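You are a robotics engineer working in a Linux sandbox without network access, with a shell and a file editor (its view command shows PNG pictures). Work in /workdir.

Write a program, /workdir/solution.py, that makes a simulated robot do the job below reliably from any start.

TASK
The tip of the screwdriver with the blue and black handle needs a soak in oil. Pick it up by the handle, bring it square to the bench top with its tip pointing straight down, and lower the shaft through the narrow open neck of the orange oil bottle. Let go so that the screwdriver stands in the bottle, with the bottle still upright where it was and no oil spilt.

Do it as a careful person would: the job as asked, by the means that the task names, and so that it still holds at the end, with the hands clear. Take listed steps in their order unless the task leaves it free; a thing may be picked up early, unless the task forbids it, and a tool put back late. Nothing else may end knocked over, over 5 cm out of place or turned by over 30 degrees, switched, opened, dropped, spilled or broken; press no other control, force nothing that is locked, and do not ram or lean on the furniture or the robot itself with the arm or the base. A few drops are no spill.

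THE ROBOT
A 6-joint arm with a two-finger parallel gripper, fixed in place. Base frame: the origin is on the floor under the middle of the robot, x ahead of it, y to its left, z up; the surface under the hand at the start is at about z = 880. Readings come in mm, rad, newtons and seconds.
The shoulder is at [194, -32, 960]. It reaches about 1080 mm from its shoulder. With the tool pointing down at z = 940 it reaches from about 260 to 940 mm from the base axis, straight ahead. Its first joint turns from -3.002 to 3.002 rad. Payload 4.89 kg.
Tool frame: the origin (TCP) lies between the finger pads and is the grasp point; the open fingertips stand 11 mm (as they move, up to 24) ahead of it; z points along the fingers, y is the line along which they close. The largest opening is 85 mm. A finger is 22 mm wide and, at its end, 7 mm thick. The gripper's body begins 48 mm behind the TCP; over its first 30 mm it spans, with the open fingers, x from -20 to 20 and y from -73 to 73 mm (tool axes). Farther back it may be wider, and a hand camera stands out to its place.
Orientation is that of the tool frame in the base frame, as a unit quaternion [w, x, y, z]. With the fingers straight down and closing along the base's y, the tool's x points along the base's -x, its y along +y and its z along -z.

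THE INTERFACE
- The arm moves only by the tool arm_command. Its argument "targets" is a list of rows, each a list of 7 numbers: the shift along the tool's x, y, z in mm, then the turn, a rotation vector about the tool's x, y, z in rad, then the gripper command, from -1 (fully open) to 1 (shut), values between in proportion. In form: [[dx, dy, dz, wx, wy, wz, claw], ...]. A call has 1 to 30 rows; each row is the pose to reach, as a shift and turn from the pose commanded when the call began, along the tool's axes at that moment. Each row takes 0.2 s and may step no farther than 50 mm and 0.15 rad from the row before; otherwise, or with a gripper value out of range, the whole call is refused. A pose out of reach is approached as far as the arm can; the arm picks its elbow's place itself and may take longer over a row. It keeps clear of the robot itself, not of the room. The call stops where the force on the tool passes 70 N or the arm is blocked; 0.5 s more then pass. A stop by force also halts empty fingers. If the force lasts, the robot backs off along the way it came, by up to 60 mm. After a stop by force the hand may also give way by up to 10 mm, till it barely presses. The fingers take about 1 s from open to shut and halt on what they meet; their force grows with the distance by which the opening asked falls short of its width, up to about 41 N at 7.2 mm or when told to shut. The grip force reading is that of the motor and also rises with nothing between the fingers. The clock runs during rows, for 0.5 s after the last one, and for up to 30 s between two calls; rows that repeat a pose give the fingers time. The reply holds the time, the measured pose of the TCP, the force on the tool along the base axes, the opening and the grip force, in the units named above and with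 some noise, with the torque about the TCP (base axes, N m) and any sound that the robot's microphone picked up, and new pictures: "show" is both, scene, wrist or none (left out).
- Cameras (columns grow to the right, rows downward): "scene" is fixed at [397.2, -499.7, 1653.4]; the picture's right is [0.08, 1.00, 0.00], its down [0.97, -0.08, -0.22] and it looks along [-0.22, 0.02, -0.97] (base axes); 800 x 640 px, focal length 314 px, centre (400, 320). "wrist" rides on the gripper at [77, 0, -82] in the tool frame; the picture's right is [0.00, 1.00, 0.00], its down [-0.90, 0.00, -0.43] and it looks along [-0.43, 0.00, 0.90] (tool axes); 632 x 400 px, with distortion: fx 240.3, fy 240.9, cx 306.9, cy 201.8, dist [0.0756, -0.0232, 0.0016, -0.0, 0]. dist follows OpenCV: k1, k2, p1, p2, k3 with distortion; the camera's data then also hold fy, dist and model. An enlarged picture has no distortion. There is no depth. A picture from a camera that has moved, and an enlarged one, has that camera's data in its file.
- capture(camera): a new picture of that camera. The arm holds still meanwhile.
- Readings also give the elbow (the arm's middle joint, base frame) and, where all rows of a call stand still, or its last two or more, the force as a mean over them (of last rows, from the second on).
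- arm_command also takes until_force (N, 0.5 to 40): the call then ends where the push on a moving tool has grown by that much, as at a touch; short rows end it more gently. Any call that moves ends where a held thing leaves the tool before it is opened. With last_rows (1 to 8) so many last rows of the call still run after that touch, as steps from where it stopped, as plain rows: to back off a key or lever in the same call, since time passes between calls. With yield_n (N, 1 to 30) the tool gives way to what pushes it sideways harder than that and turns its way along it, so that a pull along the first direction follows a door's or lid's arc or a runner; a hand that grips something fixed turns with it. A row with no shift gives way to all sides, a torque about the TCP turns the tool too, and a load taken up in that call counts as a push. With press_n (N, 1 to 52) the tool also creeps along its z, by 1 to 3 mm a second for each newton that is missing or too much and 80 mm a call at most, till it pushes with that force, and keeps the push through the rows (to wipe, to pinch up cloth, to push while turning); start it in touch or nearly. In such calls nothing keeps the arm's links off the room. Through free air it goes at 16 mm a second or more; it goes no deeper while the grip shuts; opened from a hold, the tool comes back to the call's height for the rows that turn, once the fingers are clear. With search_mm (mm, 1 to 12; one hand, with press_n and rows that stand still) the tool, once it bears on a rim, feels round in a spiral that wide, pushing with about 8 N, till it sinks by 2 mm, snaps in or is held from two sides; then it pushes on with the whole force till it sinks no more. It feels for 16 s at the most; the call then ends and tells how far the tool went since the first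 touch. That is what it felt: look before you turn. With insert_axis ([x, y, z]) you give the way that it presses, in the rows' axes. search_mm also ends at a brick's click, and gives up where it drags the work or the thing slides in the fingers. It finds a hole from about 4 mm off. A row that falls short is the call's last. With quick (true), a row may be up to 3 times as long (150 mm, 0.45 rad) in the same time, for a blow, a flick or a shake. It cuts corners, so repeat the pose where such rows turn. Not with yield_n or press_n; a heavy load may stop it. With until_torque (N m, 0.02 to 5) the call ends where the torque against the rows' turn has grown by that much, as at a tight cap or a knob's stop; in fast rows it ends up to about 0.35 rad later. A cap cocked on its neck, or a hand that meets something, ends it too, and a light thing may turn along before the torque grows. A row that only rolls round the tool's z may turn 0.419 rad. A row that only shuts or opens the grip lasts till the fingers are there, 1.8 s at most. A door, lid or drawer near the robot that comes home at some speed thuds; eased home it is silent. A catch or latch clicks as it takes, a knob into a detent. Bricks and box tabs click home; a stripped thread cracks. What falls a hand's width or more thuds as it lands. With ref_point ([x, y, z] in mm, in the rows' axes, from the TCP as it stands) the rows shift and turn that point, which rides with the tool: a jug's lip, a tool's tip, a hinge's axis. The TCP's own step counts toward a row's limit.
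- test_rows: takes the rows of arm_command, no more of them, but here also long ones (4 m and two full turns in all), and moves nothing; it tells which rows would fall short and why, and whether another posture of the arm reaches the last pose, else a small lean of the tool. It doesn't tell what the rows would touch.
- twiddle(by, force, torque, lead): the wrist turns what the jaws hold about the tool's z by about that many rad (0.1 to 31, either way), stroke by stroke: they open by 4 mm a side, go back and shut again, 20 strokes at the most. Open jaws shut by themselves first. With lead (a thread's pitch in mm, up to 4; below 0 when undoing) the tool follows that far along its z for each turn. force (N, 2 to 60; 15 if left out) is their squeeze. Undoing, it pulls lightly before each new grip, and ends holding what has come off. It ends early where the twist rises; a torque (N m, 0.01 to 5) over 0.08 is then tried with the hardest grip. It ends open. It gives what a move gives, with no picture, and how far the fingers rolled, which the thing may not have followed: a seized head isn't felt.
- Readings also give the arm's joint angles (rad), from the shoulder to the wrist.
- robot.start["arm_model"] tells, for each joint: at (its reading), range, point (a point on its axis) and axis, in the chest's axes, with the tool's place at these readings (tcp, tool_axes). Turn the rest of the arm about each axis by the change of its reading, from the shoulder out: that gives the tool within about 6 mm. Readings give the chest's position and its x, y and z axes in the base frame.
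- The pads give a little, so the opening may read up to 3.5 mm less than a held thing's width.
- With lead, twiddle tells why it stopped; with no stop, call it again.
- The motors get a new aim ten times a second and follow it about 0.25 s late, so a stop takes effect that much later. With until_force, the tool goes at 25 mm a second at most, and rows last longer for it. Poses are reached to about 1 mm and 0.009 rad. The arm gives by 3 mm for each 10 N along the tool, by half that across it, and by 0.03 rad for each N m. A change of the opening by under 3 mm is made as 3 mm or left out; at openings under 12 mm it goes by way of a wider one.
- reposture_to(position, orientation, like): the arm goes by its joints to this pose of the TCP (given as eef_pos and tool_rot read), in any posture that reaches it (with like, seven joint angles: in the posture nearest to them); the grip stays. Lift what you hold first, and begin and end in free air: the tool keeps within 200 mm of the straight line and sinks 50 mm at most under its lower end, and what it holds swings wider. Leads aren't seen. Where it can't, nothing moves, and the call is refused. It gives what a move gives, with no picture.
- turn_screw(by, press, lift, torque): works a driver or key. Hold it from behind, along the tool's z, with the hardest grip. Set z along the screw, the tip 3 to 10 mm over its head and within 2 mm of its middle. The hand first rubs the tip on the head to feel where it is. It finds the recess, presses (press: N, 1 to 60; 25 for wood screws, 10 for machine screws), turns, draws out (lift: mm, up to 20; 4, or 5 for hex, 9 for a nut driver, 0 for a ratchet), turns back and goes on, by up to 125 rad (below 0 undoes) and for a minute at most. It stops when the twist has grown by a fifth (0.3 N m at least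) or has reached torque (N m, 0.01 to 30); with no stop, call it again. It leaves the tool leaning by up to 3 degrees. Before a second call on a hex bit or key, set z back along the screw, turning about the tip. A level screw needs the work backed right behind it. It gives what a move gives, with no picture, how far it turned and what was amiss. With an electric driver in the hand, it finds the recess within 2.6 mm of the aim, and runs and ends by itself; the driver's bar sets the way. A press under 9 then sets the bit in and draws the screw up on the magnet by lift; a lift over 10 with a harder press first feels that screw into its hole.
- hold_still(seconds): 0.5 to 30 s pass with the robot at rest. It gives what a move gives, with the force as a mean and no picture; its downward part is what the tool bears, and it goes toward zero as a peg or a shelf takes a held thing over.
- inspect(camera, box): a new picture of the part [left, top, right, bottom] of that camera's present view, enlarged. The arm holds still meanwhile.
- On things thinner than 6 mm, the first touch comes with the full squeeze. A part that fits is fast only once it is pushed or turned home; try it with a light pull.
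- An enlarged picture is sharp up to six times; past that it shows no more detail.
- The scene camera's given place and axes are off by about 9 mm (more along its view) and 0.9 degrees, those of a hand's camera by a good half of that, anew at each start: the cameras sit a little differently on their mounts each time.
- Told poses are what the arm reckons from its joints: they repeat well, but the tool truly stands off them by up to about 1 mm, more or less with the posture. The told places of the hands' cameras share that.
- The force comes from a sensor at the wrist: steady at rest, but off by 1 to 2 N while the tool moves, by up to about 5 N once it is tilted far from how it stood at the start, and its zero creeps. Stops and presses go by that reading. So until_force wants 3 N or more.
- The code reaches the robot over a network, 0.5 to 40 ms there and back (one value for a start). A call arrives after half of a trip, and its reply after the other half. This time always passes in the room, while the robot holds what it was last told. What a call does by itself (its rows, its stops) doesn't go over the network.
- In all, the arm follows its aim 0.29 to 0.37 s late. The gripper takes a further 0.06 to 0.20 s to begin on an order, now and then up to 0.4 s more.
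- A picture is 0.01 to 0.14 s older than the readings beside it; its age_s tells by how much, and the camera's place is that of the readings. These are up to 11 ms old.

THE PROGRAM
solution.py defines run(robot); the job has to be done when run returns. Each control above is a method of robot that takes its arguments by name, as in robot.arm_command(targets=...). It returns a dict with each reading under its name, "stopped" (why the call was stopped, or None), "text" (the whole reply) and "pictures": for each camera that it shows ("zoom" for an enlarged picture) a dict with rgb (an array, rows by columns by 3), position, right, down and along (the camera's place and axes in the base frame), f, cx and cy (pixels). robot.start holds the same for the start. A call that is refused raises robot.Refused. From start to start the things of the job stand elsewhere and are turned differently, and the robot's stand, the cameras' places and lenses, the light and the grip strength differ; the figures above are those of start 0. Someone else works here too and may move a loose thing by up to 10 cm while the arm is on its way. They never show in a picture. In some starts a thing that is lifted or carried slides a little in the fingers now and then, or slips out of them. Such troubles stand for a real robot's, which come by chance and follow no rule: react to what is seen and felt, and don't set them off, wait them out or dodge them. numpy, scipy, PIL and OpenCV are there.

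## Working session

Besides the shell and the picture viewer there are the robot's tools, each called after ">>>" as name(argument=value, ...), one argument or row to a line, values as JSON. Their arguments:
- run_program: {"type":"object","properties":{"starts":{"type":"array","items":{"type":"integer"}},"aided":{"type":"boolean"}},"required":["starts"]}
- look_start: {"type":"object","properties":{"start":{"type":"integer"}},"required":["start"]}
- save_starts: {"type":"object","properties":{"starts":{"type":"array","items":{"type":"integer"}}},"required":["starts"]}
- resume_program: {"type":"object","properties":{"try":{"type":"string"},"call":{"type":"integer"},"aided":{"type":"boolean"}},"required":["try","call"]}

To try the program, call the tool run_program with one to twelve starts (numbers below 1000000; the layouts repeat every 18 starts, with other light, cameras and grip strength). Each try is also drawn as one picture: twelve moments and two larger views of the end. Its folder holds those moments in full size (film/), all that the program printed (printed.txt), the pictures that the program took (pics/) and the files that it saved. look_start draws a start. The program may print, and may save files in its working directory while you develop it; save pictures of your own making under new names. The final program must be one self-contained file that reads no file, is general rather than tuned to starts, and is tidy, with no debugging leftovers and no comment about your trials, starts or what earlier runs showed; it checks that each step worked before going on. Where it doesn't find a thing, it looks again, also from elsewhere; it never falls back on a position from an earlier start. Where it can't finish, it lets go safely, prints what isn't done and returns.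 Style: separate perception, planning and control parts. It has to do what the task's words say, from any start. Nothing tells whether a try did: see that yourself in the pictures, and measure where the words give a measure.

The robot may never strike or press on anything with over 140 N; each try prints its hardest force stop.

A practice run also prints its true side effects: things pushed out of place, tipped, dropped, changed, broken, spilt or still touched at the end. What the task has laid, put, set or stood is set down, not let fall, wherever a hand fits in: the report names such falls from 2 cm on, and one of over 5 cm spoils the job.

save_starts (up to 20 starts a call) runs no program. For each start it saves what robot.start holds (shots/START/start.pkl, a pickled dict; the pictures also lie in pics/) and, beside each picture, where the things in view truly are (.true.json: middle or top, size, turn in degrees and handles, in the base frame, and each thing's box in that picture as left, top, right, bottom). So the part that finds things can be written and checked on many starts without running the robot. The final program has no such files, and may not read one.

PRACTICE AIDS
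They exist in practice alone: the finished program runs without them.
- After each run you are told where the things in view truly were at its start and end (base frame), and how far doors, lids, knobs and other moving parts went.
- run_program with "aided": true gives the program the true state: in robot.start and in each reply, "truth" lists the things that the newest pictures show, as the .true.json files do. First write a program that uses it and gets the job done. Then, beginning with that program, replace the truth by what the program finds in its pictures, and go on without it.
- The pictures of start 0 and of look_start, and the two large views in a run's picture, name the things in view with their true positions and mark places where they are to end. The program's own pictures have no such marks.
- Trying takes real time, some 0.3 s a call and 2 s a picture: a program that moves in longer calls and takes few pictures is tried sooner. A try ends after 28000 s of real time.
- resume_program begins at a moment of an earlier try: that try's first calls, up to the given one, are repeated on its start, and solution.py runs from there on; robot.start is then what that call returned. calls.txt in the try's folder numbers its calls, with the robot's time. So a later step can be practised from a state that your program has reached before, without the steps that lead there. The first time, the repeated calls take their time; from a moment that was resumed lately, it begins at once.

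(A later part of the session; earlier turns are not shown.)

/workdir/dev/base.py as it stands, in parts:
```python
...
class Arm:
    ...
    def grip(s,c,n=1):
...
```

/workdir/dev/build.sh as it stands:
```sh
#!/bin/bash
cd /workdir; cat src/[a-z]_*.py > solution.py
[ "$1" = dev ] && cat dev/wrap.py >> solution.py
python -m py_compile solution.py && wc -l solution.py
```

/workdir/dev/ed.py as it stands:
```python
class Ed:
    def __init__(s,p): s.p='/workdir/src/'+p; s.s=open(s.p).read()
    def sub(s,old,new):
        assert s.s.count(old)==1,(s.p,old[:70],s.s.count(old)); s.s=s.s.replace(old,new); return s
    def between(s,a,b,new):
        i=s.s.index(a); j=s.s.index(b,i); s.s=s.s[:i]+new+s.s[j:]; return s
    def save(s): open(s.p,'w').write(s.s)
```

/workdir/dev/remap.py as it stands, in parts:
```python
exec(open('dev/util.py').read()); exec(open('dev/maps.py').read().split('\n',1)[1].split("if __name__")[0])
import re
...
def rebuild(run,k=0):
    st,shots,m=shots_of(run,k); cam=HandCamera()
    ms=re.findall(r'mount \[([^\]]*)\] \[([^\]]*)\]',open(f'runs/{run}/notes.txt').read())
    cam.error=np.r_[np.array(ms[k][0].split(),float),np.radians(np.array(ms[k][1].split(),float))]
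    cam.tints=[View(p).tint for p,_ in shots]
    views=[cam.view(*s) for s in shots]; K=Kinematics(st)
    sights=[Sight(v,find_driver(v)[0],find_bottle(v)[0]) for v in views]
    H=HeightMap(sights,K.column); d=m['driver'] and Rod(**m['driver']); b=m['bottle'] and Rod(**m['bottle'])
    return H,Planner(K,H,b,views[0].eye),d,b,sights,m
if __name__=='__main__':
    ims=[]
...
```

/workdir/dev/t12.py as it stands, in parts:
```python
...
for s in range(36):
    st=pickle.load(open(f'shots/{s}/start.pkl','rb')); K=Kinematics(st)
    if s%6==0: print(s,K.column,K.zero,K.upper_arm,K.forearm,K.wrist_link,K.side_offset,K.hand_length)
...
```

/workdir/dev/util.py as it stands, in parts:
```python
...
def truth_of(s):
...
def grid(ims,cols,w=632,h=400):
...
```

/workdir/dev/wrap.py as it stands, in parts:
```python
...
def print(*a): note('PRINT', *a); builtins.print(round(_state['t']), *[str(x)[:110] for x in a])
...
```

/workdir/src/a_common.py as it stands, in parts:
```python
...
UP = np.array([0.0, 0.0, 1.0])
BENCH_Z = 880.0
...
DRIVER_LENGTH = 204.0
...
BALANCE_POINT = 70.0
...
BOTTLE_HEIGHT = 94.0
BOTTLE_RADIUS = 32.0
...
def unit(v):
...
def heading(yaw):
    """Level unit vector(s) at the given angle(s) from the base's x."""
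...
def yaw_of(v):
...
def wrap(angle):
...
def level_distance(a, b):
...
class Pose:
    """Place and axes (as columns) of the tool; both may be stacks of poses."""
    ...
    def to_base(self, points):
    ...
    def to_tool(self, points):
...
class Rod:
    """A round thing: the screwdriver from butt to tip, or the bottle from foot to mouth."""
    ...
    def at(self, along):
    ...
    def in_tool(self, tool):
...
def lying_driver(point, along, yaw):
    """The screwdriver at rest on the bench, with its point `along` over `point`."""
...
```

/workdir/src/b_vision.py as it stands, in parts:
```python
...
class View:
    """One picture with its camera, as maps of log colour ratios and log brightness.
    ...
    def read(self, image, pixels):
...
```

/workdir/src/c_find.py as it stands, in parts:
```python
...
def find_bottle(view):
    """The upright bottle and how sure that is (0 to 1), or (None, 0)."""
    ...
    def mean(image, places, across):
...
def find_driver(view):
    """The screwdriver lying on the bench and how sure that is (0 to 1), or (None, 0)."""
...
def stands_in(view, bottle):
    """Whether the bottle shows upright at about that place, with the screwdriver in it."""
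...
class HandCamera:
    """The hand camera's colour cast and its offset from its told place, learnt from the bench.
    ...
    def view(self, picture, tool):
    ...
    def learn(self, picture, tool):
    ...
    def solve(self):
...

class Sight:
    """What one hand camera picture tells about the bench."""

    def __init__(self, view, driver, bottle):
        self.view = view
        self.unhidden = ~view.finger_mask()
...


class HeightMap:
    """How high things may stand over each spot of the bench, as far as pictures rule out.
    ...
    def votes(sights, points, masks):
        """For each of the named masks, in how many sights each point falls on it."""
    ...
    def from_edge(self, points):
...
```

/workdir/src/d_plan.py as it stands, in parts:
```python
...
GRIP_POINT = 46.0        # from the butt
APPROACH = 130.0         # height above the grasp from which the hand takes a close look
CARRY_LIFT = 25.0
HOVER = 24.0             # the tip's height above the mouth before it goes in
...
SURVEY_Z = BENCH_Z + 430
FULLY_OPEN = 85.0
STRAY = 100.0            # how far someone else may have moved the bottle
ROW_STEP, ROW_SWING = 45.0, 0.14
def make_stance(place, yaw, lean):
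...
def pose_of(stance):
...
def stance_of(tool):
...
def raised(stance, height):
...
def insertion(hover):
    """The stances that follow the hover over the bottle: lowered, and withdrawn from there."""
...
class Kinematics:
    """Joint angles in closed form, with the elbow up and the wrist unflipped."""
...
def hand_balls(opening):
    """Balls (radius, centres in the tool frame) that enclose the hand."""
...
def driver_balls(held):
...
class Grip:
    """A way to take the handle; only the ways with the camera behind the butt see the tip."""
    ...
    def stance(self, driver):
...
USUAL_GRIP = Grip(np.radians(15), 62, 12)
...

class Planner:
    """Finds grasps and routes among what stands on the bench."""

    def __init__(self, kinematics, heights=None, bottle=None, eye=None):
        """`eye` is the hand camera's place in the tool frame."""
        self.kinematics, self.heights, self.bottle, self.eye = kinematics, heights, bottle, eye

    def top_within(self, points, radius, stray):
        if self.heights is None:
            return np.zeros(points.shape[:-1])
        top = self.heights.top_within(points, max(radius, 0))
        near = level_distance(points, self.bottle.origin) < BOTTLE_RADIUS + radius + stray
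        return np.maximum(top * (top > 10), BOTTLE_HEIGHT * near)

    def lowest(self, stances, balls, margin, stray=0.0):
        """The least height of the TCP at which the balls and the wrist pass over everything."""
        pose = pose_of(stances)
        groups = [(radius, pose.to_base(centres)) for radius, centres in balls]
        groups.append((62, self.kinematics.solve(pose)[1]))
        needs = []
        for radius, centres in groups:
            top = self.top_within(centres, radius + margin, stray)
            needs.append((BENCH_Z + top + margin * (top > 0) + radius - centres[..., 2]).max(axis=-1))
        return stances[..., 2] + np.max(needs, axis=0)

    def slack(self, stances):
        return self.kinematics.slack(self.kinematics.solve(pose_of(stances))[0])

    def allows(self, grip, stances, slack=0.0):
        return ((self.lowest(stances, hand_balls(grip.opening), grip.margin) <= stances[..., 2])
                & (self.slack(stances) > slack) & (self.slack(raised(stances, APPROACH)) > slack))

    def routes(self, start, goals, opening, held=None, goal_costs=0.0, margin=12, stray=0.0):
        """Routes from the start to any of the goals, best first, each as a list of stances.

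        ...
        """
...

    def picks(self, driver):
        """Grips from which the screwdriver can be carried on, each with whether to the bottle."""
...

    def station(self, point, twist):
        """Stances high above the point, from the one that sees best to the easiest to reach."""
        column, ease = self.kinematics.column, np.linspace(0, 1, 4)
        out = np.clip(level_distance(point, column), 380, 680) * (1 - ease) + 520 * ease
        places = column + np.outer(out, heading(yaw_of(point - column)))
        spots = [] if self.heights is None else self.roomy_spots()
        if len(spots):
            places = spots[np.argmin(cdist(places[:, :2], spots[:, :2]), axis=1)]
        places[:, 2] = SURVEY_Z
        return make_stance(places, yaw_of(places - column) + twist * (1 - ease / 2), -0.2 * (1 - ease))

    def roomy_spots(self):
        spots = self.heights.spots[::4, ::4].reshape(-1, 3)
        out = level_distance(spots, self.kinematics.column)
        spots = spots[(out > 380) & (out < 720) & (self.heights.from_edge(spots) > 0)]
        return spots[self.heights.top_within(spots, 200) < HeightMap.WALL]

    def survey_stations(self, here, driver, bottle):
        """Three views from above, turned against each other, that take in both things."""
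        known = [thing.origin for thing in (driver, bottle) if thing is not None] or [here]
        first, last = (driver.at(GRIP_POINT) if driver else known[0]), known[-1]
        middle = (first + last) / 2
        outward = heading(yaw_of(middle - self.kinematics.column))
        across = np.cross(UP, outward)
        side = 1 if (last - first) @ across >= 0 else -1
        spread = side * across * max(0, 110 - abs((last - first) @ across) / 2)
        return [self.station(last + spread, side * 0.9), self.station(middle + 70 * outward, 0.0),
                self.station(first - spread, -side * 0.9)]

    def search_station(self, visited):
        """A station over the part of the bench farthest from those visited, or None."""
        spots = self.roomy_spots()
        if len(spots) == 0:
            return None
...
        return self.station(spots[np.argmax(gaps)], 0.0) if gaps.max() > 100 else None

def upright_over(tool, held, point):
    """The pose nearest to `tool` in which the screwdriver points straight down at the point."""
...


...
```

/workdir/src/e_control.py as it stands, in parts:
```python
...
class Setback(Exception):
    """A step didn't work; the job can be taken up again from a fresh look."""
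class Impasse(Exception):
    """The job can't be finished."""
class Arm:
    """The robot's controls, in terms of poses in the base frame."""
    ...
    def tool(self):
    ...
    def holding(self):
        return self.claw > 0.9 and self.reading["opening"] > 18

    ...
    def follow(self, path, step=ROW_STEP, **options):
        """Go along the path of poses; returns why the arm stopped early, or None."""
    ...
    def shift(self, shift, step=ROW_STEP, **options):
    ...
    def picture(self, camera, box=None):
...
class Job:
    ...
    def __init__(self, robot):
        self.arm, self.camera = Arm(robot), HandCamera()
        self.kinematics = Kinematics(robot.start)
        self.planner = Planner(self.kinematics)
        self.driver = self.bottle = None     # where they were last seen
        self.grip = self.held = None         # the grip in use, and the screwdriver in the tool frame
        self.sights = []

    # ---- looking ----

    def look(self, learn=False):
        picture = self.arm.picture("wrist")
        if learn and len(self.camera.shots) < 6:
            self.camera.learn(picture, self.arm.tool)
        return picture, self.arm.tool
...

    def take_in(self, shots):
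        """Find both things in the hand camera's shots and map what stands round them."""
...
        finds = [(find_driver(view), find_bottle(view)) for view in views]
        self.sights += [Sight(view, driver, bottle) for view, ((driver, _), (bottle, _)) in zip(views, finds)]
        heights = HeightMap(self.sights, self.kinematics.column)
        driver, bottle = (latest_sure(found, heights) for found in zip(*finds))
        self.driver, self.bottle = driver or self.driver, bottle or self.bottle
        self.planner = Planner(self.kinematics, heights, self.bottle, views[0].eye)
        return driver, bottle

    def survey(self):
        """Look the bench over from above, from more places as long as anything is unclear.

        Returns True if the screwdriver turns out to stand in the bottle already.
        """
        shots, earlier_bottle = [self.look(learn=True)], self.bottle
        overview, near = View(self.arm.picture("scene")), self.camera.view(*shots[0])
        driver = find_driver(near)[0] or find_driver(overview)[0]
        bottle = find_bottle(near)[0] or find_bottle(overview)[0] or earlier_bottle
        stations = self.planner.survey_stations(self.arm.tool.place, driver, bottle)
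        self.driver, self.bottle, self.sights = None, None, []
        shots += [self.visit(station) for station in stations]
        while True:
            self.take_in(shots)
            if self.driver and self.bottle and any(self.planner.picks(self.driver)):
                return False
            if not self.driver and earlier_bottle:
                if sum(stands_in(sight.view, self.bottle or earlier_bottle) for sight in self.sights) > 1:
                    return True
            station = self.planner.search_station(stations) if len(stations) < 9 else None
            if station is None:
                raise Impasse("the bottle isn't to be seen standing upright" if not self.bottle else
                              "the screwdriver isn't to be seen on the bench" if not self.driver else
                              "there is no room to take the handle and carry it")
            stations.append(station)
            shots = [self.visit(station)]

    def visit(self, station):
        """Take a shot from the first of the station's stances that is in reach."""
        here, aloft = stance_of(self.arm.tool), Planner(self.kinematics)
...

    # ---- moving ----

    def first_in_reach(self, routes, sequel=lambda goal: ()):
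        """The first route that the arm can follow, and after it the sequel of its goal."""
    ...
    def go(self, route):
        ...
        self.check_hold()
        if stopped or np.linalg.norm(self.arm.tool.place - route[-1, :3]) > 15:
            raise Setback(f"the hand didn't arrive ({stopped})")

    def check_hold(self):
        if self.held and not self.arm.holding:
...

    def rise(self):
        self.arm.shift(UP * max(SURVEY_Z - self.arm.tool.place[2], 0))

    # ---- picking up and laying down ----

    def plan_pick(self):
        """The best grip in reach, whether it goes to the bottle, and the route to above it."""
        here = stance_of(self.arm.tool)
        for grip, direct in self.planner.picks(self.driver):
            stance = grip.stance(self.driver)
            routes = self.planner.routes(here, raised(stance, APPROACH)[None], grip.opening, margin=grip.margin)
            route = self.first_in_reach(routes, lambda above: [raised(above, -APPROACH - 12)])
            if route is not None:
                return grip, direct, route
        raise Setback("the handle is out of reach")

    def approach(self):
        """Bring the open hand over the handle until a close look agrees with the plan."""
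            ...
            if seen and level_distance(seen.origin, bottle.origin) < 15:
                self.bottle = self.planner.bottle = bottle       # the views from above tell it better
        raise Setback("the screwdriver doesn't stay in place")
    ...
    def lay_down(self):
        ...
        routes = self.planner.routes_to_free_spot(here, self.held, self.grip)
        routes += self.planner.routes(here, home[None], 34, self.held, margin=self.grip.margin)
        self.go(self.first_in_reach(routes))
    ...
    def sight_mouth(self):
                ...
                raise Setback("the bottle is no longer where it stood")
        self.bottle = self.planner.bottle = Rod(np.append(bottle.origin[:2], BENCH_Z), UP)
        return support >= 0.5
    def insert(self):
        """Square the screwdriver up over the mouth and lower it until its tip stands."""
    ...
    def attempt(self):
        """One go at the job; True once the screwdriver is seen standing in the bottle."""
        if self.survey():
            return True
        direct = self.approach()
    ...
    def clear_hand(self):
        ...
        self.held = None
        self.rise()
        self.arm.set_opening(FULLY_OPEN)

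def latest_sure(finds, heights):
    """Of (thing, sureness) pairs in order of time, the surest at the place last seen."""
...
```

>>> run_program(
  starts=[0,1,4,6,7,10],
  aided=true,
)

```text
start 0: the program crashed; ended at 80 s after 128 calls; force stops 0; side effects: none; picture: runs/017_start0/film.png
truly, at the start (base frame, mm): cross screwdriver middle [328.0, -517.0, 895.0], turned 119.0 degrees; oil bottle middle [507.0, -299.0, 927.0], turned 129.0 degrees; safety goggles middle [224.0, -691.0, 917.0], turned -135.0 degrees
truly, at the end (base frame, mm): cross screwdriver middle [328.0, -517.0, 895.0], turned 119.0 degrees; oil bottle middle [507.0, -299.0, 927.0], turned 129.0 degrees; spares bin middle [592.0, -521.0, 942.0], turned -135.0 degrees; oil can middle [804.0, -365.0, 973.0], turned -105.0 degrees; nozzle cap middle [651.0, -268.0, 899.0], turned -45.0 degrees
Traceback (most recent call last):
  File "solution.py", line 1418, in run
    pickle.dump((robot.start,out,job.camera.error,first,last),open('dense.pkl','wb'))
    ~~~~~~~~~~~^^^^^^^^^^^^^^^^^^^^^^^^^^^^^^^^^^^^^^^^^^^^^^^^^^^^^^^^^^^^^^^^^^^^^^
_pickle.PicklingError: Can't pickle <class '<run_path>.Pose'>: import of module '<run_path>' failed

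start 1: the program crashed; ended at 85 s after 137 calls; force stops 0; side effects: none; picture: runs/017_start1/film.png
truly, at the start (base frame, mm): cross screwdriver middle [61.0, -574.0, 895.0], turned 137.0 degrees; oil bottle middle [427.0, -253.0, 927.0], turned 151.0 degrees; vice jaw middle [779.0, 310.0, 950.0], slid to -0.0 (shut 0.0, open 80.0); vice screw bar middle [726.0, 363.0, 926.0], turned to -0.0 degrees (shut 0.0, open 200.0); 4 mm hex key middle [701.0, -73.0, 882.0], turned 125.0 degrees; 5 mm hex key middle [653.0, -111.0, 883.0], turned 125.0 degrees
truly, at the end (base frame, mm): cross screwdriver middle [61.0, -574.0, 895.0], turned 137.0 degrees; oil bottle middle [427.0, -253.0, 927.0], turned 151.0 degrees; spares bin middle [592.0, -521.0, 942.0], turned -135.0 degrees; nozzle cap middle [651.0, -269.0, 899.0], turned -45.0 degrees
truly, parts that move: vice jaw slides from 0 (shut) to 80 (open) mm: -0 at the start, -0 to -0 on the way, -0 at the end; vice screw bar turns from 0 (shut) to 200 (open) degrees: -0 at the start, -0 to -0 on the way, -0 at the end
Traceback (most recent call last):
  File "solution.py", line 1418, in run
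    pickle.dump((robot.start,out,job.camera.error,first,last),open('dense.pkl','wb'))
    ~~~~~~~~~~~^^^^^^^^^^^^^^^^^^^^^^^^^^^^^^^^^^^^^^^^^^^^^^^^^^^^^^^^^^^^^^^^^^^^^^
_pickle.PicklingError: Can't pickle <class '<run_path>.Pose'>: import of module '<run_path>' failed

start 4: the program crashed; ended at 80 s after 128 calls; force stops 0; side effects: none; picture: runs/017_start4/film.png
truly, at the start (base frame, mm): cross screwdriver middle [447.0, -352.0, 895.0], turned -176.0 degrees; oil bottle middle [483.0, -97.0, 927.0], turned -62.0 degrees
truly, at the end (base frame, mm): cross screwdriver middle [447.0, -352.0, 895.0], turned -176.0 degrees; oil bottle middle [483.0, -97.0, 927.0], turned -62.0 degrees; bench grinder wheels middle [938.0, -118.0, 1005.0], turned to 0.0 degrees (shut 0.0, open 180.0); 6 mm hex key middle [654.0, -50.0, 883.0], turned 125.0 degrees; 5 mm hex key middle [701.0, -11.0, 883.0], turned 125.0 degrees
truly, parts that move: bench grinder wheels turns from 0 (shut) to 180 (open) degrees: 0 at the start, 0 to 0 on the way, 0 at the end
Traceback (most recent call last):
  File "solution.py", line 1418, in run
    pickle.dump((robot.start,out,job.camera.error,first,last),open('dense.pkl','wb'))
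    ~~~~~~~~~~~^^^^^^^^^^^^^^^^^^^^^^^^^^^^^^^^^^^^^^^^^^^^^^^^^^^^^^^^^^^^^^^^^^^^^^
_pickle.PicklingError: Can't pickle <class '<run_path>.Pose'>: import of module '<run_path>' failed

start 6: the program crashed; ended at 84 s after 128 calls; force stops 0; side effects: none; picture: runs/017_start6/film.png
truly, at the start (base frame, mm): cross screwdriver middle [398.0, -235.0, 895.0], turned -146.0 degrees; oil bottle middle [718.0, -118.0, 927.0], turned -36.0 degrees; nozzle cap middle [615.0, -233.0, 899.0], turned -45.0 degrees; 6 mm hex key middle [682.0, 49.0, 883.0], turned 125.0 degrees; oil can middle [769.0, -330.0, 973.0], turned -105.0 degrees; 5 mm hex key middle [729.0, 88.0, 883.0], turned 125.0 degrees; bench grinder plug middle [890.0, -366.0, 1080.0], turned -135.0 degrees; bench grinder wheels middle [938.0, -47.0, 1005.0], turned to 0.0 degrees (shut 0.0, open 180.0)
truly, at the end (base frame, mm): cross screwdriver middle [398.0, -235.0, 895.0], turned -146.0 degrees; oil bottle middle [718.0, -118.0, 927.0], turned -36.0 degrees; bench grinder wheels middle [938.0, -47.0, 1005.0], turned to 0.0 degrees (shut 0.0, open 180.0); bench grinder plug middle [890.0, -366.0, 1080.0], turned -135.0 degrees; bench grinder switch middle [885.0, 6.0, 908.0], turned to -7.0 degrees (shut -7.0, open 7.0); 6 mm hex key middle [682.0, 49.0, 883.0], turned 125.0 degrees
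truly, parts that move: bench grinder wheels turns from 0 (shut) to 180 (open) degrees: 0 at the start, 0 to 0 on the way, 0 at the end; bench grinder switch turns from -7 (shut) to 7 (open) degrees: -7 at the start, -7 to -7 on the way, -7 at the end
Traceback (most recent call last):
  File "solution.py", line 1418, in run
    pickle.dump((robot.start,out,job.camera.error,first,last),open('dense.pkl','wb'))
    ~~~~~~~~~~~^^^^^^^^^^^^^^^^^^^^^^^^^^^^^^^^^^^^^^^^^^^^^^^^^^^^^^^^^^^^^^^^^^^^^^
_pickle.PicklingError: Can't pickle <class '<run_path>.Pose'>: import of module '<run_path>' failed

start 7: the program crashed; ended at 85 s after 128 calls; force stops 0; side effects: none; picture: runs/017_start7/film.png
truly, at the start (base frame, mm): cross screwdriver middle [371.0, -433.0, 895.0], turned -1.0 degrees; oil bottle middle [330.0, -245.0, 927.0], turned 121.0 degrees; safety goggles middle [224.0, -691.0, 917.0], turned -135.0 degrees
truly, at the end (base frame, mm): cross screwdriver middle [371.0, -433.0, 895.0], turned -1.0 degrees; oil bottle middle [330.0, -245.0, 927.0], turned 121.0 degrees; nozzle cap middle [651.0, -268.0, 899.0], turned -45.0 degrees
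Traceback (most recent call last):
  File "solution.py", line 1418, in run
    pickle.dump((robot.start,out,job.camera.error,first,last),open('dense.pkl','wb'))
    ~~~~~~~~~~~^^^^^^^^^^^^^^^^^^^^^^^^^^^^^^^^^^^^^^^^^^^^^^^^^^^^^^^^^^^^^^^^^^^^^^
_pickle.PicklingError: Can't pickle <class '<run_path>.Pose'>: import of module '<run_path>' failed

start 10: the program crashed; ended at 87 s after 128 calls; force stops 0; side effects: none; picture: runs/017_start10/film.png
truly, at the start (base frame, mm): cross screwdriver middle [318.0, -426.0, 895.0], turned 76.0 degrees; oil bottle middle [634.0, -140.0, 927.0], turned -117.0 degrees
truly, at the end (base frame, mm): cross screwdriver middle [318.0, -426.0, 895.0], turned 76.0 degrees; oil bottle middle [634.0, -140.0, 927.0], turned -117.0 degrees; bench grinder wheels middle [974.0, -153.0, 1005.0], turned to 0.0 degrees (shut 0.0, open 180.0); bench grinder plug middle [925.0, -472.0, 1080.0], turned -135.0 degrees; 6 mm hex key middle [716.0, -59.0, 883.0], turned 125.0 degrees
truly, parts that move: bench grinder wheels turns from 0 (shut) to 180 (open) degrees: 0 at the start, 0 to 0 on the way, 0 at the end
Traceback (most recent call last):
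  File "solution.py", line 1418, in run
    pickle.dump((robot.start,out,job.camera.error,first,last),open('dense.pkl','wb'))
    ~~~~~~~~~~~^^^^^^^^^^^^^^^^^^^^^^^^^^^^^^^^^^^^^^^^^^^^^^^^^^^^^^^^^^^^^^^^^^^^^^
_pickle.PicklingError: Can't pickle <class '<run_path>.Pose'>: import of module '<run_path>' failed
```

```bash
cd /workdir; ls runs/017_start0/pics | head -8; ls runs/017_start0/pics | wc -l; cat runs/017_start0/pics/$(ls runs/017_start0/pics | grep 'wrist.json' | sed -n 2p); nproc
```

```text
000_scene.json
000_scene.png
000_wrist.json
000_wrist.png
001_wrist.json
001_wrist.png
002_scene.json
002_scene.png
92
{"position": [-1.1, -513.4, 1344.3], "right": [-0.0036, 1.0, -0.001], "down": [0.9029, 0.0037, 0.4299], "along": [0.4299, 0.0007, -0.9029], "f": 240.3, "cx": 306.9, "cy": 201.8, "fy": 240.9, "dist": [0.0756, -0.0232, 0.0016, -0.0, 0], "model": "radial", "age_s": 0.032}2
```

```bash
cd /workdir; cat > dev/dense.py <<'E'
exec(open('dev/util.py').read())
def load(s):
    st=pickle.load(open(f'shots/{s}/start.pkl','rb')); T0=Arm(type('R',(),{'start':st})).tool; p0=st['pictures']['wrist']
    A=lambda p:unit(np.array([p[k] for k in('right','down','along')])).T
    R=A(p0).T@T0.axes; off=T0.to_tool(np.array(p0['position']))
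    shots=[]
    for f in sorted(glob.glob(f'runs/017_start{s}/pics/*wrist.json'))[1:]:
        p=json.load(open(f)); p['rgb']=cv2.imread(f[:-4]+'png')[...,::-1].copy(); ax=A(p)@R
        shots.append((p,Pose(np.array(p['position'])-ax@off,ax)))
    return st,shots
if __name__=='__main__':
    keys=['start']; tws=[-2.2,-1.5,-0.8,0,0.8,1.5,2.2]
    for ring in(0,1):
        for i in range(3):
            keys+=[(ring,i,t) for t in tws]; tws=tws[::-1]
    data={}
    for s in (0,1,4,6,7,10):
        st,shots=load(s); cam=HandCamera()
        for k in (0,3,5,11,17,19): cam.learn(*shots[k])
        d,b=truth_of(s); K=Kinematics(st)
        views=[cam.view(*x) for x in shots]; S=[Sight(v,d,b) for v in views]
        # voxels near the corridor
        g=np.arange(-300,1100,12.); P=np.stack(np.meshgrid(g,g-700,indexing='ij'),-1).reshape(-1,2)
        line=np.linspace(d.at(46.)[:2],b.origin[:2],12); ends=cdist(P,line[[0,-1]]).min(1); dist=cdist(P,line).min(1)
        keep=dist<330; P=P[keep]; w=np.exp(-(np.minimum(dist[keep]+40,ends[keep])/200)**2)
        lev=np.arange(0,221,20.); V=np.concatenate([np.repeat(P[:,None],len(lev),1),np.broadcast_to(880+lev[:,None],(len(P),len(lev),1))],-1)
        F=np.array([HeightMap.votes([x],V,['free'])[0]>0 for x in S])
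        data[s]=(F,w); print(s,len(S),cam.error,F.shape)
    pickle.dump((keys,data),open('dev/dense.pkl','wb'))
E
python dev/dense.py; cat > dev/dense2.py <<'E'
import pickle,numpy as np,itertools
keys,data=pickle.load(open('dev/dense.pkl','rb'))
ref={s:(F.sum(0)>=3) for s,(F,w) in data.items()}
# bit masks per column
B={s:(F*(1<<np.arange(F.shape[2]))).sum(-1).astype(np.int16) for s,(F,w) in data.items()}
R={s:(r*(1<<np.arange(r.shape[1]))).sum(-1).astype(np.int16) for s,r in ref.items()}
def cost(idx):
    c=[]
    for s,(F,w) in data.items():
        full=(R[s]==4095)     # columns wholly free in the reference
        got=np.bitwise_or.reduce(B[s][list(idx)],0)
        c.append((w*full*(got!=4095)).sum()/(w*full).sum())
    return np.array(c)
K={k:i for i,k in enumerate(keys)}
print('old',cost([0,K[0,2,0.8],K[0,1,0],K[0,0,-0.8]]).round(2))
for n in (3,4,5,6):
    rng=np.random.default_rng(0); best=[]
    for rep in range(6):
        idx=list(rng.choice(np.arange(1,43),n,replace=False))
        for it in range(3):
            for j in range(n):
                idx[j]=min(range(1,43),key=lambda k:cost(idx[:j]+[k]+idx[j+1:]).mean())
        best.append((round(cost(idx).mean(),3),tuple(sorted(keys[i] for i in idx))))
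    for b in sorted(set(best))[:3]: print(n,b)
def pat(l): print(l,cost([K[k] for k in l]).round(2),cost([K[k] for k in l]).mean().round(3))
for a in (-1.5,-0.8,0,0.8,1.5):
    print(a,[cost([K[0,i,a] for i in range(3)]+[K[1,i,b] for i in range(3)]).mean().round(3) for b in (-2.2,-1.5,-0.8,0,0.8,1.5,2.2)])
E
python dev/dense2.py
```

```text
0 43 [-4.53 -5.72  9.06 -0.01  0.    0.  ] (43, 3780, 12)
1 43 [-7.71  1.94  2.88 -0.01 -0.    0.01] (43, 4596, 12)
4 43 [-3.67 -1.42  2.74 -0.   -0.01  0.01] (43, 3531, 12)
6 43 [-3.47  5.53  0.61 -0.    0.    0.  ] (43, 3692, 12)
7 43 [-3.02  1.65 12.05 -0.   -0.01  0.01] (43, 3239, 12)
10 43 [ 2.67  2.02  3.48  0.    0.   -0.01] (43, 4549, 12)
old [0.26 0.26 0.24 0.21 0.19 0.24]
3 (np.float64(0.134), ((0, 1, 0), (1, 0, 2.2), (1, 1, -2.2)))
3 (np.float64(0.153), ((0, 0, 2.2), (0, 2, -0.8), (1, 2, 2.2)))
4 (np.float64(0.066), ((0, 0, 0.8), (0, 2, -0.8), (1, 0, -2.2), (1, 2, 2.2)))
5 (np.float64(0.039), ((0, 0, 0.8), (0, 2, -0.8), (1, 0, 2.2), (1, 1, 2.2), (1, 2, 2.2)))
6 (np.float64(0.028), ((0, 0, 0.8), (0, 2, -0.8), (1, 0, -1.5), (1, 0, 2.2), (1, 1, -2.2), (1, 2, 2.2)))
6 (np.float64(0.03), ((0, 0, 0.8), (0, 1, 0), (0, 2, -0.8), (1, 0, 2.2), (1, 1, 2.2), (1, 2, 2.2)))
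-1.5 [np.float64(0.102), np.float64(0.128), np.float64(0.144), np.float64(0.133), np.float64(0.123), np.float64(0.106), np.float64(0.083)]
-0.8 [np.float64(0.065), np.float64(0.093), np.float64(0.126), np.float64(0.096), np.float64(0.095), np.float64(0.078), np.float64(0.044)]
0 [np.float64(0.044), np.float64(0.065), np.float64(0.1), np.float64(0.109), np.float64(0.086), np.float64(0.071), np.float64(0.049)]
0.8 [np.float64(0.068), np.float64(0.093), np.float64(0.12), np.float64(0.109), np.float64(0.118), np.float64(0.095), np.float64(0.072)]
1.5 [np.float64(0.096), np.float64(0.108), np.float64(0.122), np.float64(0.127), np.float64(0.143), np.float64(0.139), np.float64(0.104)]
```

```bash
cd /workdir; cat >> dev/dense2.py <<'E'
for o in ((2.2,2.2,2.2),(-2.2,-2.2,-2.2),(-2.2,-2.2,2.2),(-1.5,-2.2,-2.2)): pat([(0,0,0.8),(0,1,0),(0,2,-0.8)]+[(1,i,o[i]) for i in range(3)])
E
python dev/dense2.py | tail -4; python - <<'E'
import sys; sys.path.insert(0,'/workdir/dev')
from ed import Ed
d=Ed('d_plan.py')
d.between('class Planner:','    def slack(self, stances):','''class Planner:
    """Finds grasps and routes among what stands on the bench."""

    def __init__(self, kinematics):
        self.kinematics = kinematics
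        self.heights = self.bottle = None    # not known before the first look
        self.eye = None                      # the hand camera's place in the tool frame
        self.bumps = []                      # stances in which the hand has met something

    def top_within(self, points, radius, stray=0.0):
        """The height above the bench of the tallest thing within the radius of each point."""
        top = np.zeros(points.shape[:-1])
        if self.heights:
            top = self.heights.top_within(points, radius)
        if self.bottle:
            near = level_distance(points, self.bottle.origin) < BOTTLE_RADIUS + radius + stray
            top = np.maximum(top, BOTTLE_HEIGHT * near)
        return top * (top > 10)

    def lowest(self, stances, balls, margin, stray=0.0):
        """The least height of the TCP at which the balls and the wrist pass over everything."""
        pose = pose_of(stances)
        groups = [(radius, pose.to_base(centres)) for radius, centres in balls]
        groups.append((62, self.kinematics.solve(pose)[1]))
        needs = [(bump[2] + 80) * (level_distance(stances, bump) < 70) for bump in self.bumps]
        for radius, centres in groups:
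            top = self.top_within(centres, max(radius + margin, 0), stray)
            short = BENCH_Z + top + margin * (top > 0) + radius - centres[..., 2]
            needs.append(stances[..., 2] + short.max(axis=-1))
        return np.max(needs, axis=0)

''')
d.between('    def routes(self, start, goals','    def picks(self','''    def in_reach(self, stances, start):
        """Whether the joints have room in each stance, or at least as much as at the start."""
        return self.slack(stances) >= min(0, self.slack(start) - 0.02)

    def headroom(self, start):
        """How far the hand can go straight up toward the height of the survey."""
        lifts = np.linspace(0, max(SURVEY_Z - start[2], 0), 30)
        return lifts[np.logical_and.accumulate(self.in_reach(raised(start, lifts), start))][-1]

    def effort(self, starts, goals):
        """About how many rows it takes from each of the starts to each of the goals."""
        before, after = (self.kinematics.solve(pose_of(stances))[0] for stances in (starts, goals))
        return cdist(before, after, "chebyshev") / ROW_SWING + cdist(starts[:, :2], goals[:, :2]) / ROW_STEP

    def tracks(self, start, goals, bows, leads):
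        """Straight and bowed ways to the goals, turning either way round, and their goals' numbers.

        `leads` are the shares of the way that pass before the lean begins to change.
        """
        t = np.linspace(0, 1, 36)
        goal, long_way, bow, lead = (grid.reshape(-1, 1) for grid in np.meshgrid(
            np.arange(len(goals)), (0, 1), bows, leads))
        change = goals[goal.ravel()] - start
        yaw_change = wrap(change[:, 3:4])
        yaw_change -= long_way * 2 * np.pi * np.sign(yaw_change)
        tracks = start + change[:, None] * t[:, None]
        aside = heading(yaw_of(change) + np.pi / 2)
        tracks[..., :3] += aside[:, None] * (bow * np.sin(np.pi * t))[..., None]
        tracks[..., 3] = start[3] + yaw_change * np.minimum(t / (1 - 0.4 * lead), 1)
        tracks[..., 4] = start[4] + change[:, 4:] * np.maximum(t - lead, 0) / (1 - lead)
        angles = self.kinematics.solve(pose_of(tracks))[0]
        smooth = np.abs(np.diff(angles, axis=1)).max(axis=(1, 2)) < 1
        return tracks[smooth], goal.ravel()[smooth]

    def lift_over(self, tracks, least, balls, margin, stray):
        """Lay the tracks as low as the things below them and the heights `least` allow."""
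        needs = self.lowest(tracks, balls, margin, stray)
        leaving_unknown = np.logical_and.accumulate(needs > HeightMap.WALL, axis=1)
        needs = np.maximum(np.where(leaving_unknown, tracks[:, :1, 2], needs), least)
        needs[:, [0, -1]] = np.maximum(needs, tracks[..., 2])[:, [0, -1]]
        steps = np.arange(tracks.shape[1])
        descent = 18.0 * np.maximum(np.abs(steps[:, None] - steps) - 1, 0)
        tracks[..., 2] = (needs[:, None] - descent).max(axis=-1)

    def rank(self, start, ends, tracks, goal, weights=1.0, extra_costs=0.0):
        """The usable tracks as routes, best first: the best few, and the best to each goal."""
        routes = np.concatenate([tracks, ends[:, None]], axis=1)
        steps = np.diff(routes, axis=1)
        rows = np.maximum(np.linalg.norm(steps[..., :3], axis=-1) / ROW_STEP,
                          np.linalg.norm(steps[..., 3:], axis=-1) / ROW_SWING)
        costs = (rows[:, :-1] * weights).sum(axis=1) + extra_costs
        costs += (2 * (tracks[:, 0, 2] - start[2]) + tracks[:, -1, 2] - ends[:, 2]) / ROW_STEP
        usable = (self.in_reach(tracks, start).all(axis=1)
                  & (tracks[..., 2].max(axis=1) < max(start[2], SURVEY_Z) + 120))
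        ranked = np.flatnonzero(usable)[np.argsort(costs[usable])]
        firsts = np.unique(goal[ranked], return_index=True)[1]
        return list(routes[ranked[np.union1d(firsts, np.arange(min(len(ranked), 4)))]])

    def empty_routes(self, start, goal, opening=FULLY_OPEN, margin=12):
        """Routes for the empty hand, best first, each as a list of stances."""
        tracks, numbers = self.tracks(start, goal[None], (0, -150, 150), (0,))
        self.lift_over(tracks, tracks[..., 2], hand_balls(opening), margin, 0.0)
        return self.rank(start, goal[None][numbers], tracks, numbers)

    def carrying_routes(self, start, goals, goal_costs, held, margin=12, stray=0.0):
        """Routes with the screwdriver in hand to any of the goals.

        The best keep it low and well inside the bench, so that it comes to no harm if it slips.
        """
        if len(goals) == 0:
            return []
        tracks, numbers = self.tracks(start, goals, (0, -70, 70, -150, 150), (0, 0.3, 0.55))
        points = pose_of(tracks).to_base(held.at(np.array([0, BALANCE_POINT, DRIVER_LENGTH])))
        hanging = tracks[..., 2:3] - points[..., 2]
        least = BENCH_Z + CARRY_LIFT + (hanging + [15, 12, 4]).max(axis=-1)
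        self.lift_over(tracks, least, hand_balls(34) + driver_balls(held), margin, stray)
        fall = (tracks[..., 2] - hanging[..., 1] - BENCH_Z)[:, 1:]
        exposed = np.clip(1 - self.heights.from_edge(points[:, 1:, 1]) / (70 + 0.8 * fall), 0, 1)
        return self.rank(start, goals[numbers], tracks, numbers,
                         1 + fall / 100 + 12 * exposed ** 2, goal_costs[numbers])

    def hovers(self, held):
        """Stances with the screwdriver upright above the mouth and room to go on, and their costs."""
        lean = np.arctan2(held.axis[2], -held.axis[0]) - np.pi / 2
        hovers = make_stance(np.zeros(3), np.arange(0, 2 * np.pi, np.pi / 24), lean)
        hovers[:, :3] = self.bottle.at(BOTTLE_HEIGHT + HOVER) - pose_of(hovers).axes @ held.at(DRIVER_LENGTH)
        stances = np.stack([hovers, *insertion(hovers)])
        slack = self.slack(stances).min(axis=0)
        roomy, tight = ((self.lowest(stances, hand_balls(FULLY_OPEN), margin) - stances[..., 2]).max(axis=0)
                        for margin in (25, 4))
        usable = (slack > 0.05) & (tight <= 0)
        return hovers[usable], (np.clip(roomy, 0, 40) + 60 * np.maximum(0.25 - slack, 0))[usable]

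    def routes_to_bottle(self, start, held):
        return self.carrying_routes(start, *self.hovers(held), held, stray=STRAY)

    def routes_to_free_spot(self, start, held, grip):
        """Routes that end over a clear spot from which the usual grip can take the handle."""
        shifts = np.arange(-320, 321, 40.0)
        x, y, yaws = (g.ravel() for g in np.meshgrid(shifts, shifts, np.arange(0, 2 * np.pi, np.pi / 9)))
        rods = lying_driver(start[:3] + np.stack([x, y, 0 * x], axis=-1), GRIP_POINT, yaws)
        points = rods.origin[:, None] + rods.axis[:, None] * np.linspace(0, DRIVER_LENGTH, 9)[:, None]
        inset = self.heights.from_edge(points).min(axis=1)
        clear = (inset > 50) & (self.top_within(points, 30, 50).max(axis=1) == 0)
        rods, inset = Rod(rods.origin[clear], rods.axis[clear]), inset[clear]
        goals, regrasps = grip.stance(rods), USUAL_GRIP.stance(rods)
        usable = (self.allows(USUAL_GRIP, regrasps, slack=0.25)
                  & self.allows(Grip(grip.lean, grip.opening, 12), goals, slack=0.05))
        if not usable.any():
            return []
        costs = 0.15 * np.maximum(140 - inset, 0)
        costs += sum(3 * (self.top_within(goals[:, :3], radius) > 60) for radius in (110, 160, 210))
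        hovers, hover_costs = self.hovers(Rod(rods.origin[0], rods.axis[0]).in_tool(pose_of(regrasps[0])))
        if len(hovers):
            costs += (self.effort(regrasps, hovers) + hover_costs).min(axis=1)
        goals, costs = raised(goals[usable], CARRY_LIFT), costs[usable]
        best = np.argsort(self.effort(start[None], goals)[0] + costs)[:100:4]
        return self.carrying_routes(start, goals[best], costs[best], held, grip.margin)

''')
d.between('    def station(self','def upright_over','''    def station(self, point, twist):
        """Stances high above the point, from the one that sees best to the easiest to reach."""
        column, ease = self.kinematics.column, np.linspace(0, 1, 4)
        out = np.clip(level_distance(point, column), 420, 680) * (1 - ease) + 520 * ease
        yaw = yaw_of(point - column)
        places = np.append(column[:2], SURVEY_Z) + np.outer(out, heading(yaw))
        return make_stance(places, yaw + twist * (1 - ease / 3), -0.2 * (1 - ease))

    def survey_stations(self, here, driver, bottle, far):
        """A row of three stations along both things: on their near side, or back along the far."""
        known = [thing.at(GRIP_POINT) for thing in (driver, bottle) if thing] or [here]
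        first, last = known[0], known[-1]
        middle = (first + last) / 2
        across = heading(yaw_of(middle - self.kinematics.column) + np.pi / 2)
        side = 1 if (last - first) @ across >= 0 else -1
        spread = side * across * max(0, (130 if driver and bottle else 220) - abs((last - first) @ across) / 2)
        points = np.array([first - spread, middle, last + spread])
        outward = heading(yaw_of(points - self.kinematics.column))
        if far:
            return [self.station(point, -side * 2.2) for point in (points + 160 * outward)[::-1]]
        return [self.station(point, side * twist) for point, twist in zip(points - 40 * outward, (0.8, 0, -0.8))]

    def search_station(self, visited):
        """A station over the part of the bench farthest from those visited, or None."""
        spots = self.heights.spots[::4, ::4].reshape(-1, 3)
        out = level_distance(spots, self.kinematics.column)
        spots = spots[(out > 420) & (out < 680) & (self.heights.from_edge(spots) > 0)]
        spots = spots[self.heights.top_within(spots, 160) < HeightMap.WALL]
        gaps = cdist(spots[:, :2], np.array(visited)[:, 0, :2]).min(axis=1)
        if gaps.max(initial=0) < 70:
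            return None
        return self.station(spots[np.argmax(gaps)], (1.2, -1.2, 2.2, -2.2)[len(visited) % 4])


''')
d.save()
e=Ed('e_control.py')
e.sub('''        return self.claw > 0.9 and self.reading["opening"] > 18''','''        slipped = "left the tool" in (self.reading.get("stopped") or "")
        return self.claw > 0.9 and self.reading["opening"] > 18 and not slipped''')
e.sub('''        self.driver = self.bottle = None     # where they were last seen
''','''        self.driver = None                   # where it was last seen lying
''')
e.sub('''        self.sights = []

    # ---- looking ----
''','''        self.sights = []

    @property
    def bottle(self):
        return self.planner.bottle

    # ---- looking ----
''')
e.between('    def take_in(self','    # ---- moving ----','''    def take_in(self, shots):
        """Find both things in the hand camera's shots and map what stands round them."""
        views = [self.camera.view(*shot) for shot in shots]
        finds = [(find_driver(view), find_bottle(view)) for view in views]
        self.sights += [Sight(view, driver, bottle) for view, ((driver, _), (bottle, _)) in zip(views, finds)]
        self.planner.eye = views[-1].eye
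        self.planner.heights = HeightMap(self.sights, self.planner.kinematics.column)
        driver, bottle = (latest_sure(found, self.planner.heights) for found in zip(*finds))
        self.driver, self.planner.bottle = driver or self.driver, bottle or self.bottle
        return driver, bottle

    def survey(self):
        """Look the bench over from above, from more places as long as anything is unclear.

        Returns True if the screwdriver turns out to stand in the bottle already.
        """
        shots = [self.look(learn=True)]
        overview, near = View(self.arm.picture("scene")), self.camera.view(*shots[0])
        driver = find_driver(near)[0] or find_driver(overview)[0]
        bottle = find_bottle(near)[0] or find_bottle(overview)[0] or self.bottle
        self.driver, self.planner.bottle, stations = None, None, []
        for far in (False, True):
            row = self.planner.survey_stations(self.arm.tool.place, self.driver or driver,
                                               self.bottle or bottle, far)
            stations += row
            shots += [self.visit(station) for station in row]
            self.sights = []
            self.take_in(shots)
        while not (self.driver and self.bottle and any(self.planner.picks(self.driver))):
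            bottle = self.bottle or bottle
            if bottle and not self.driver and sum(stands_in(s.view, bottle) for s in self.sights) > 1:
                return True
            station = self.planner.search_station(stations) if len(stations) < 14 else None
            if station is None:
                raise Impasse("the bottle isn't to be seen standing upright" if not self.bottle else
                              "the screwdriver isn't to be seen on the bench" if not self.driver else
                              "there is no room to take the handle and carry it")
            stations.append(station)
            self.take_in([self.visit(station)])
        return False

    def visit(self, station):
        """Take a shot from the first of the station's stances that is in reach."""
        here = stance_of(self.arm.tool)
        route = self.first_in_reach(
            route for stance in station for route in self.planner.empty_routes(here, stance))
        if route is not None:
            self.go(route)
        return self.look(learn=route is not None)

''')
e.between('''        if stopped or np.linalg.norm(self.arm.tool.place - route''','''    def check_hold''','''        here = stance_of(self.arm.tool)
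        if stopped:
            self.planner.bumps.append(here)
            gaps = np.linalg.norm(route[:, :3] - here[:3], axis=1) + 200 * np.abs(wrap(route[:, 3] - here[3]))
            self.arm.follow(pose_of(route[np.argmin(gaps)::-1]), 20)
            raise Setback("the hand met something on its way")
        if np.linalg.norm(here[:3] - route[-1, :3]) > 15:
            raise Setback("the hand didn't arrive")

''')
e.between('    def rise(self):','    # ---- picking up','')
e.sub("        self.rise()\n","        self.arm.shift(UP * self.planner.headroom(stance_of(self.arm.tool)))\n")
e.sub('''        self.kinematics = Kinematics(robot.start)
        self.planner = Planner(self.kinematics)
''','''        self.planner = Planner(Kinematics(robot.start))
''')
e.sub('''            stance = grip.stance(self.driver)
            routes = self.planner.routes(here, raised(stance, APPROACH)[None], grip.opening, margin=grip.margin)
            route = self.first_in_reach(routes, lambda above: [raised(above, -APPROACH - 12)])
''','''            above = raised(grip.stance(self.driver), APPROACH)
            routes = self.planner.empty_routes(here, above, grip.opening, grip.margin)
            route = self.first_in_reach(routes, lambda goal: [raised(goal, -APPROACH - 12)])
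''')
e.sub("self.bottle = self.planner.bottle = bottle       # the views","self.planner.bottle = bottle     # the views")
e.sub("self.bottle = self.planner.bottle = Rod(","self.planner.bottle = Rod(")
e.sub("self.planner.routes(here, home[None], 34, self.held, margin=self.grip.margin)","self.planner.carrying_routes(here, home[None], np.zeros(1), self.held, self.grip.margin)")
e.sub('''        if self.survey():
            return True''','''        if len(self.planner.bumps) > 1:
            raise Impasse("the hand keeps meeting things that the pictures don't show")
        if self.survey():
            return True''')
e.save()
c=Ed('c_find.py'); c.sub("class Sight:","class Sight:"); c.save()
s=open('/workdir/dev/remap.py').read().replace("return H,Planner(K,H,b,views[0].eye),d","P=Planner(K); P.heights,P.bottle,P.eye=H,b,views[0].eye\n    return H,P,d"); open('/workdir/dev/remap.py','w').write(s)
E
dev/build.sh dev; python dev/remap.py 016_start2:0 013_start8:0 016_start14
```

```text
[(0, 0, 0.8), (0, 1, 0), (0, 2, -0.8), (1, 0, 2.2), (1, 1, 2.2), (1, 2, 2.2)] [0.04 0.05 0.02 0.01 0.04 0.02] 0.03
[(0, 0, 0.8), (0, 1, 0), (0, 2, -0.8), (1, 0, -2.2), (1, 1, -2.2), (1, 2, -2.2)] [0.04 0.04 0.03 0.03 0.05 0.03] 0.035
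[(0, 0, 0.8), (0, 1, 0), (0, 2, -0.8), (1, 0, -2.2), (1, 1, -2.2), (1, 2, 2.2)] [0.05 0.04 0.03 0.03 0.05 0.03] 0.036
[(0, 0, 0.8), (0, 1, 0), (0, 2, -0.8), (1, 0, -1.5), (1, 1, -2.2), (1, 2, -2.2)] [0.06 0.06 0.03 0.03 0.05 0.03] 0.044
1509 solution.py
016_start2:0 0 62 10 B relay z929 4
013_start8:0 15 62 10  direct z1175 4
016_start14 0 62 10  relay z929 4
```

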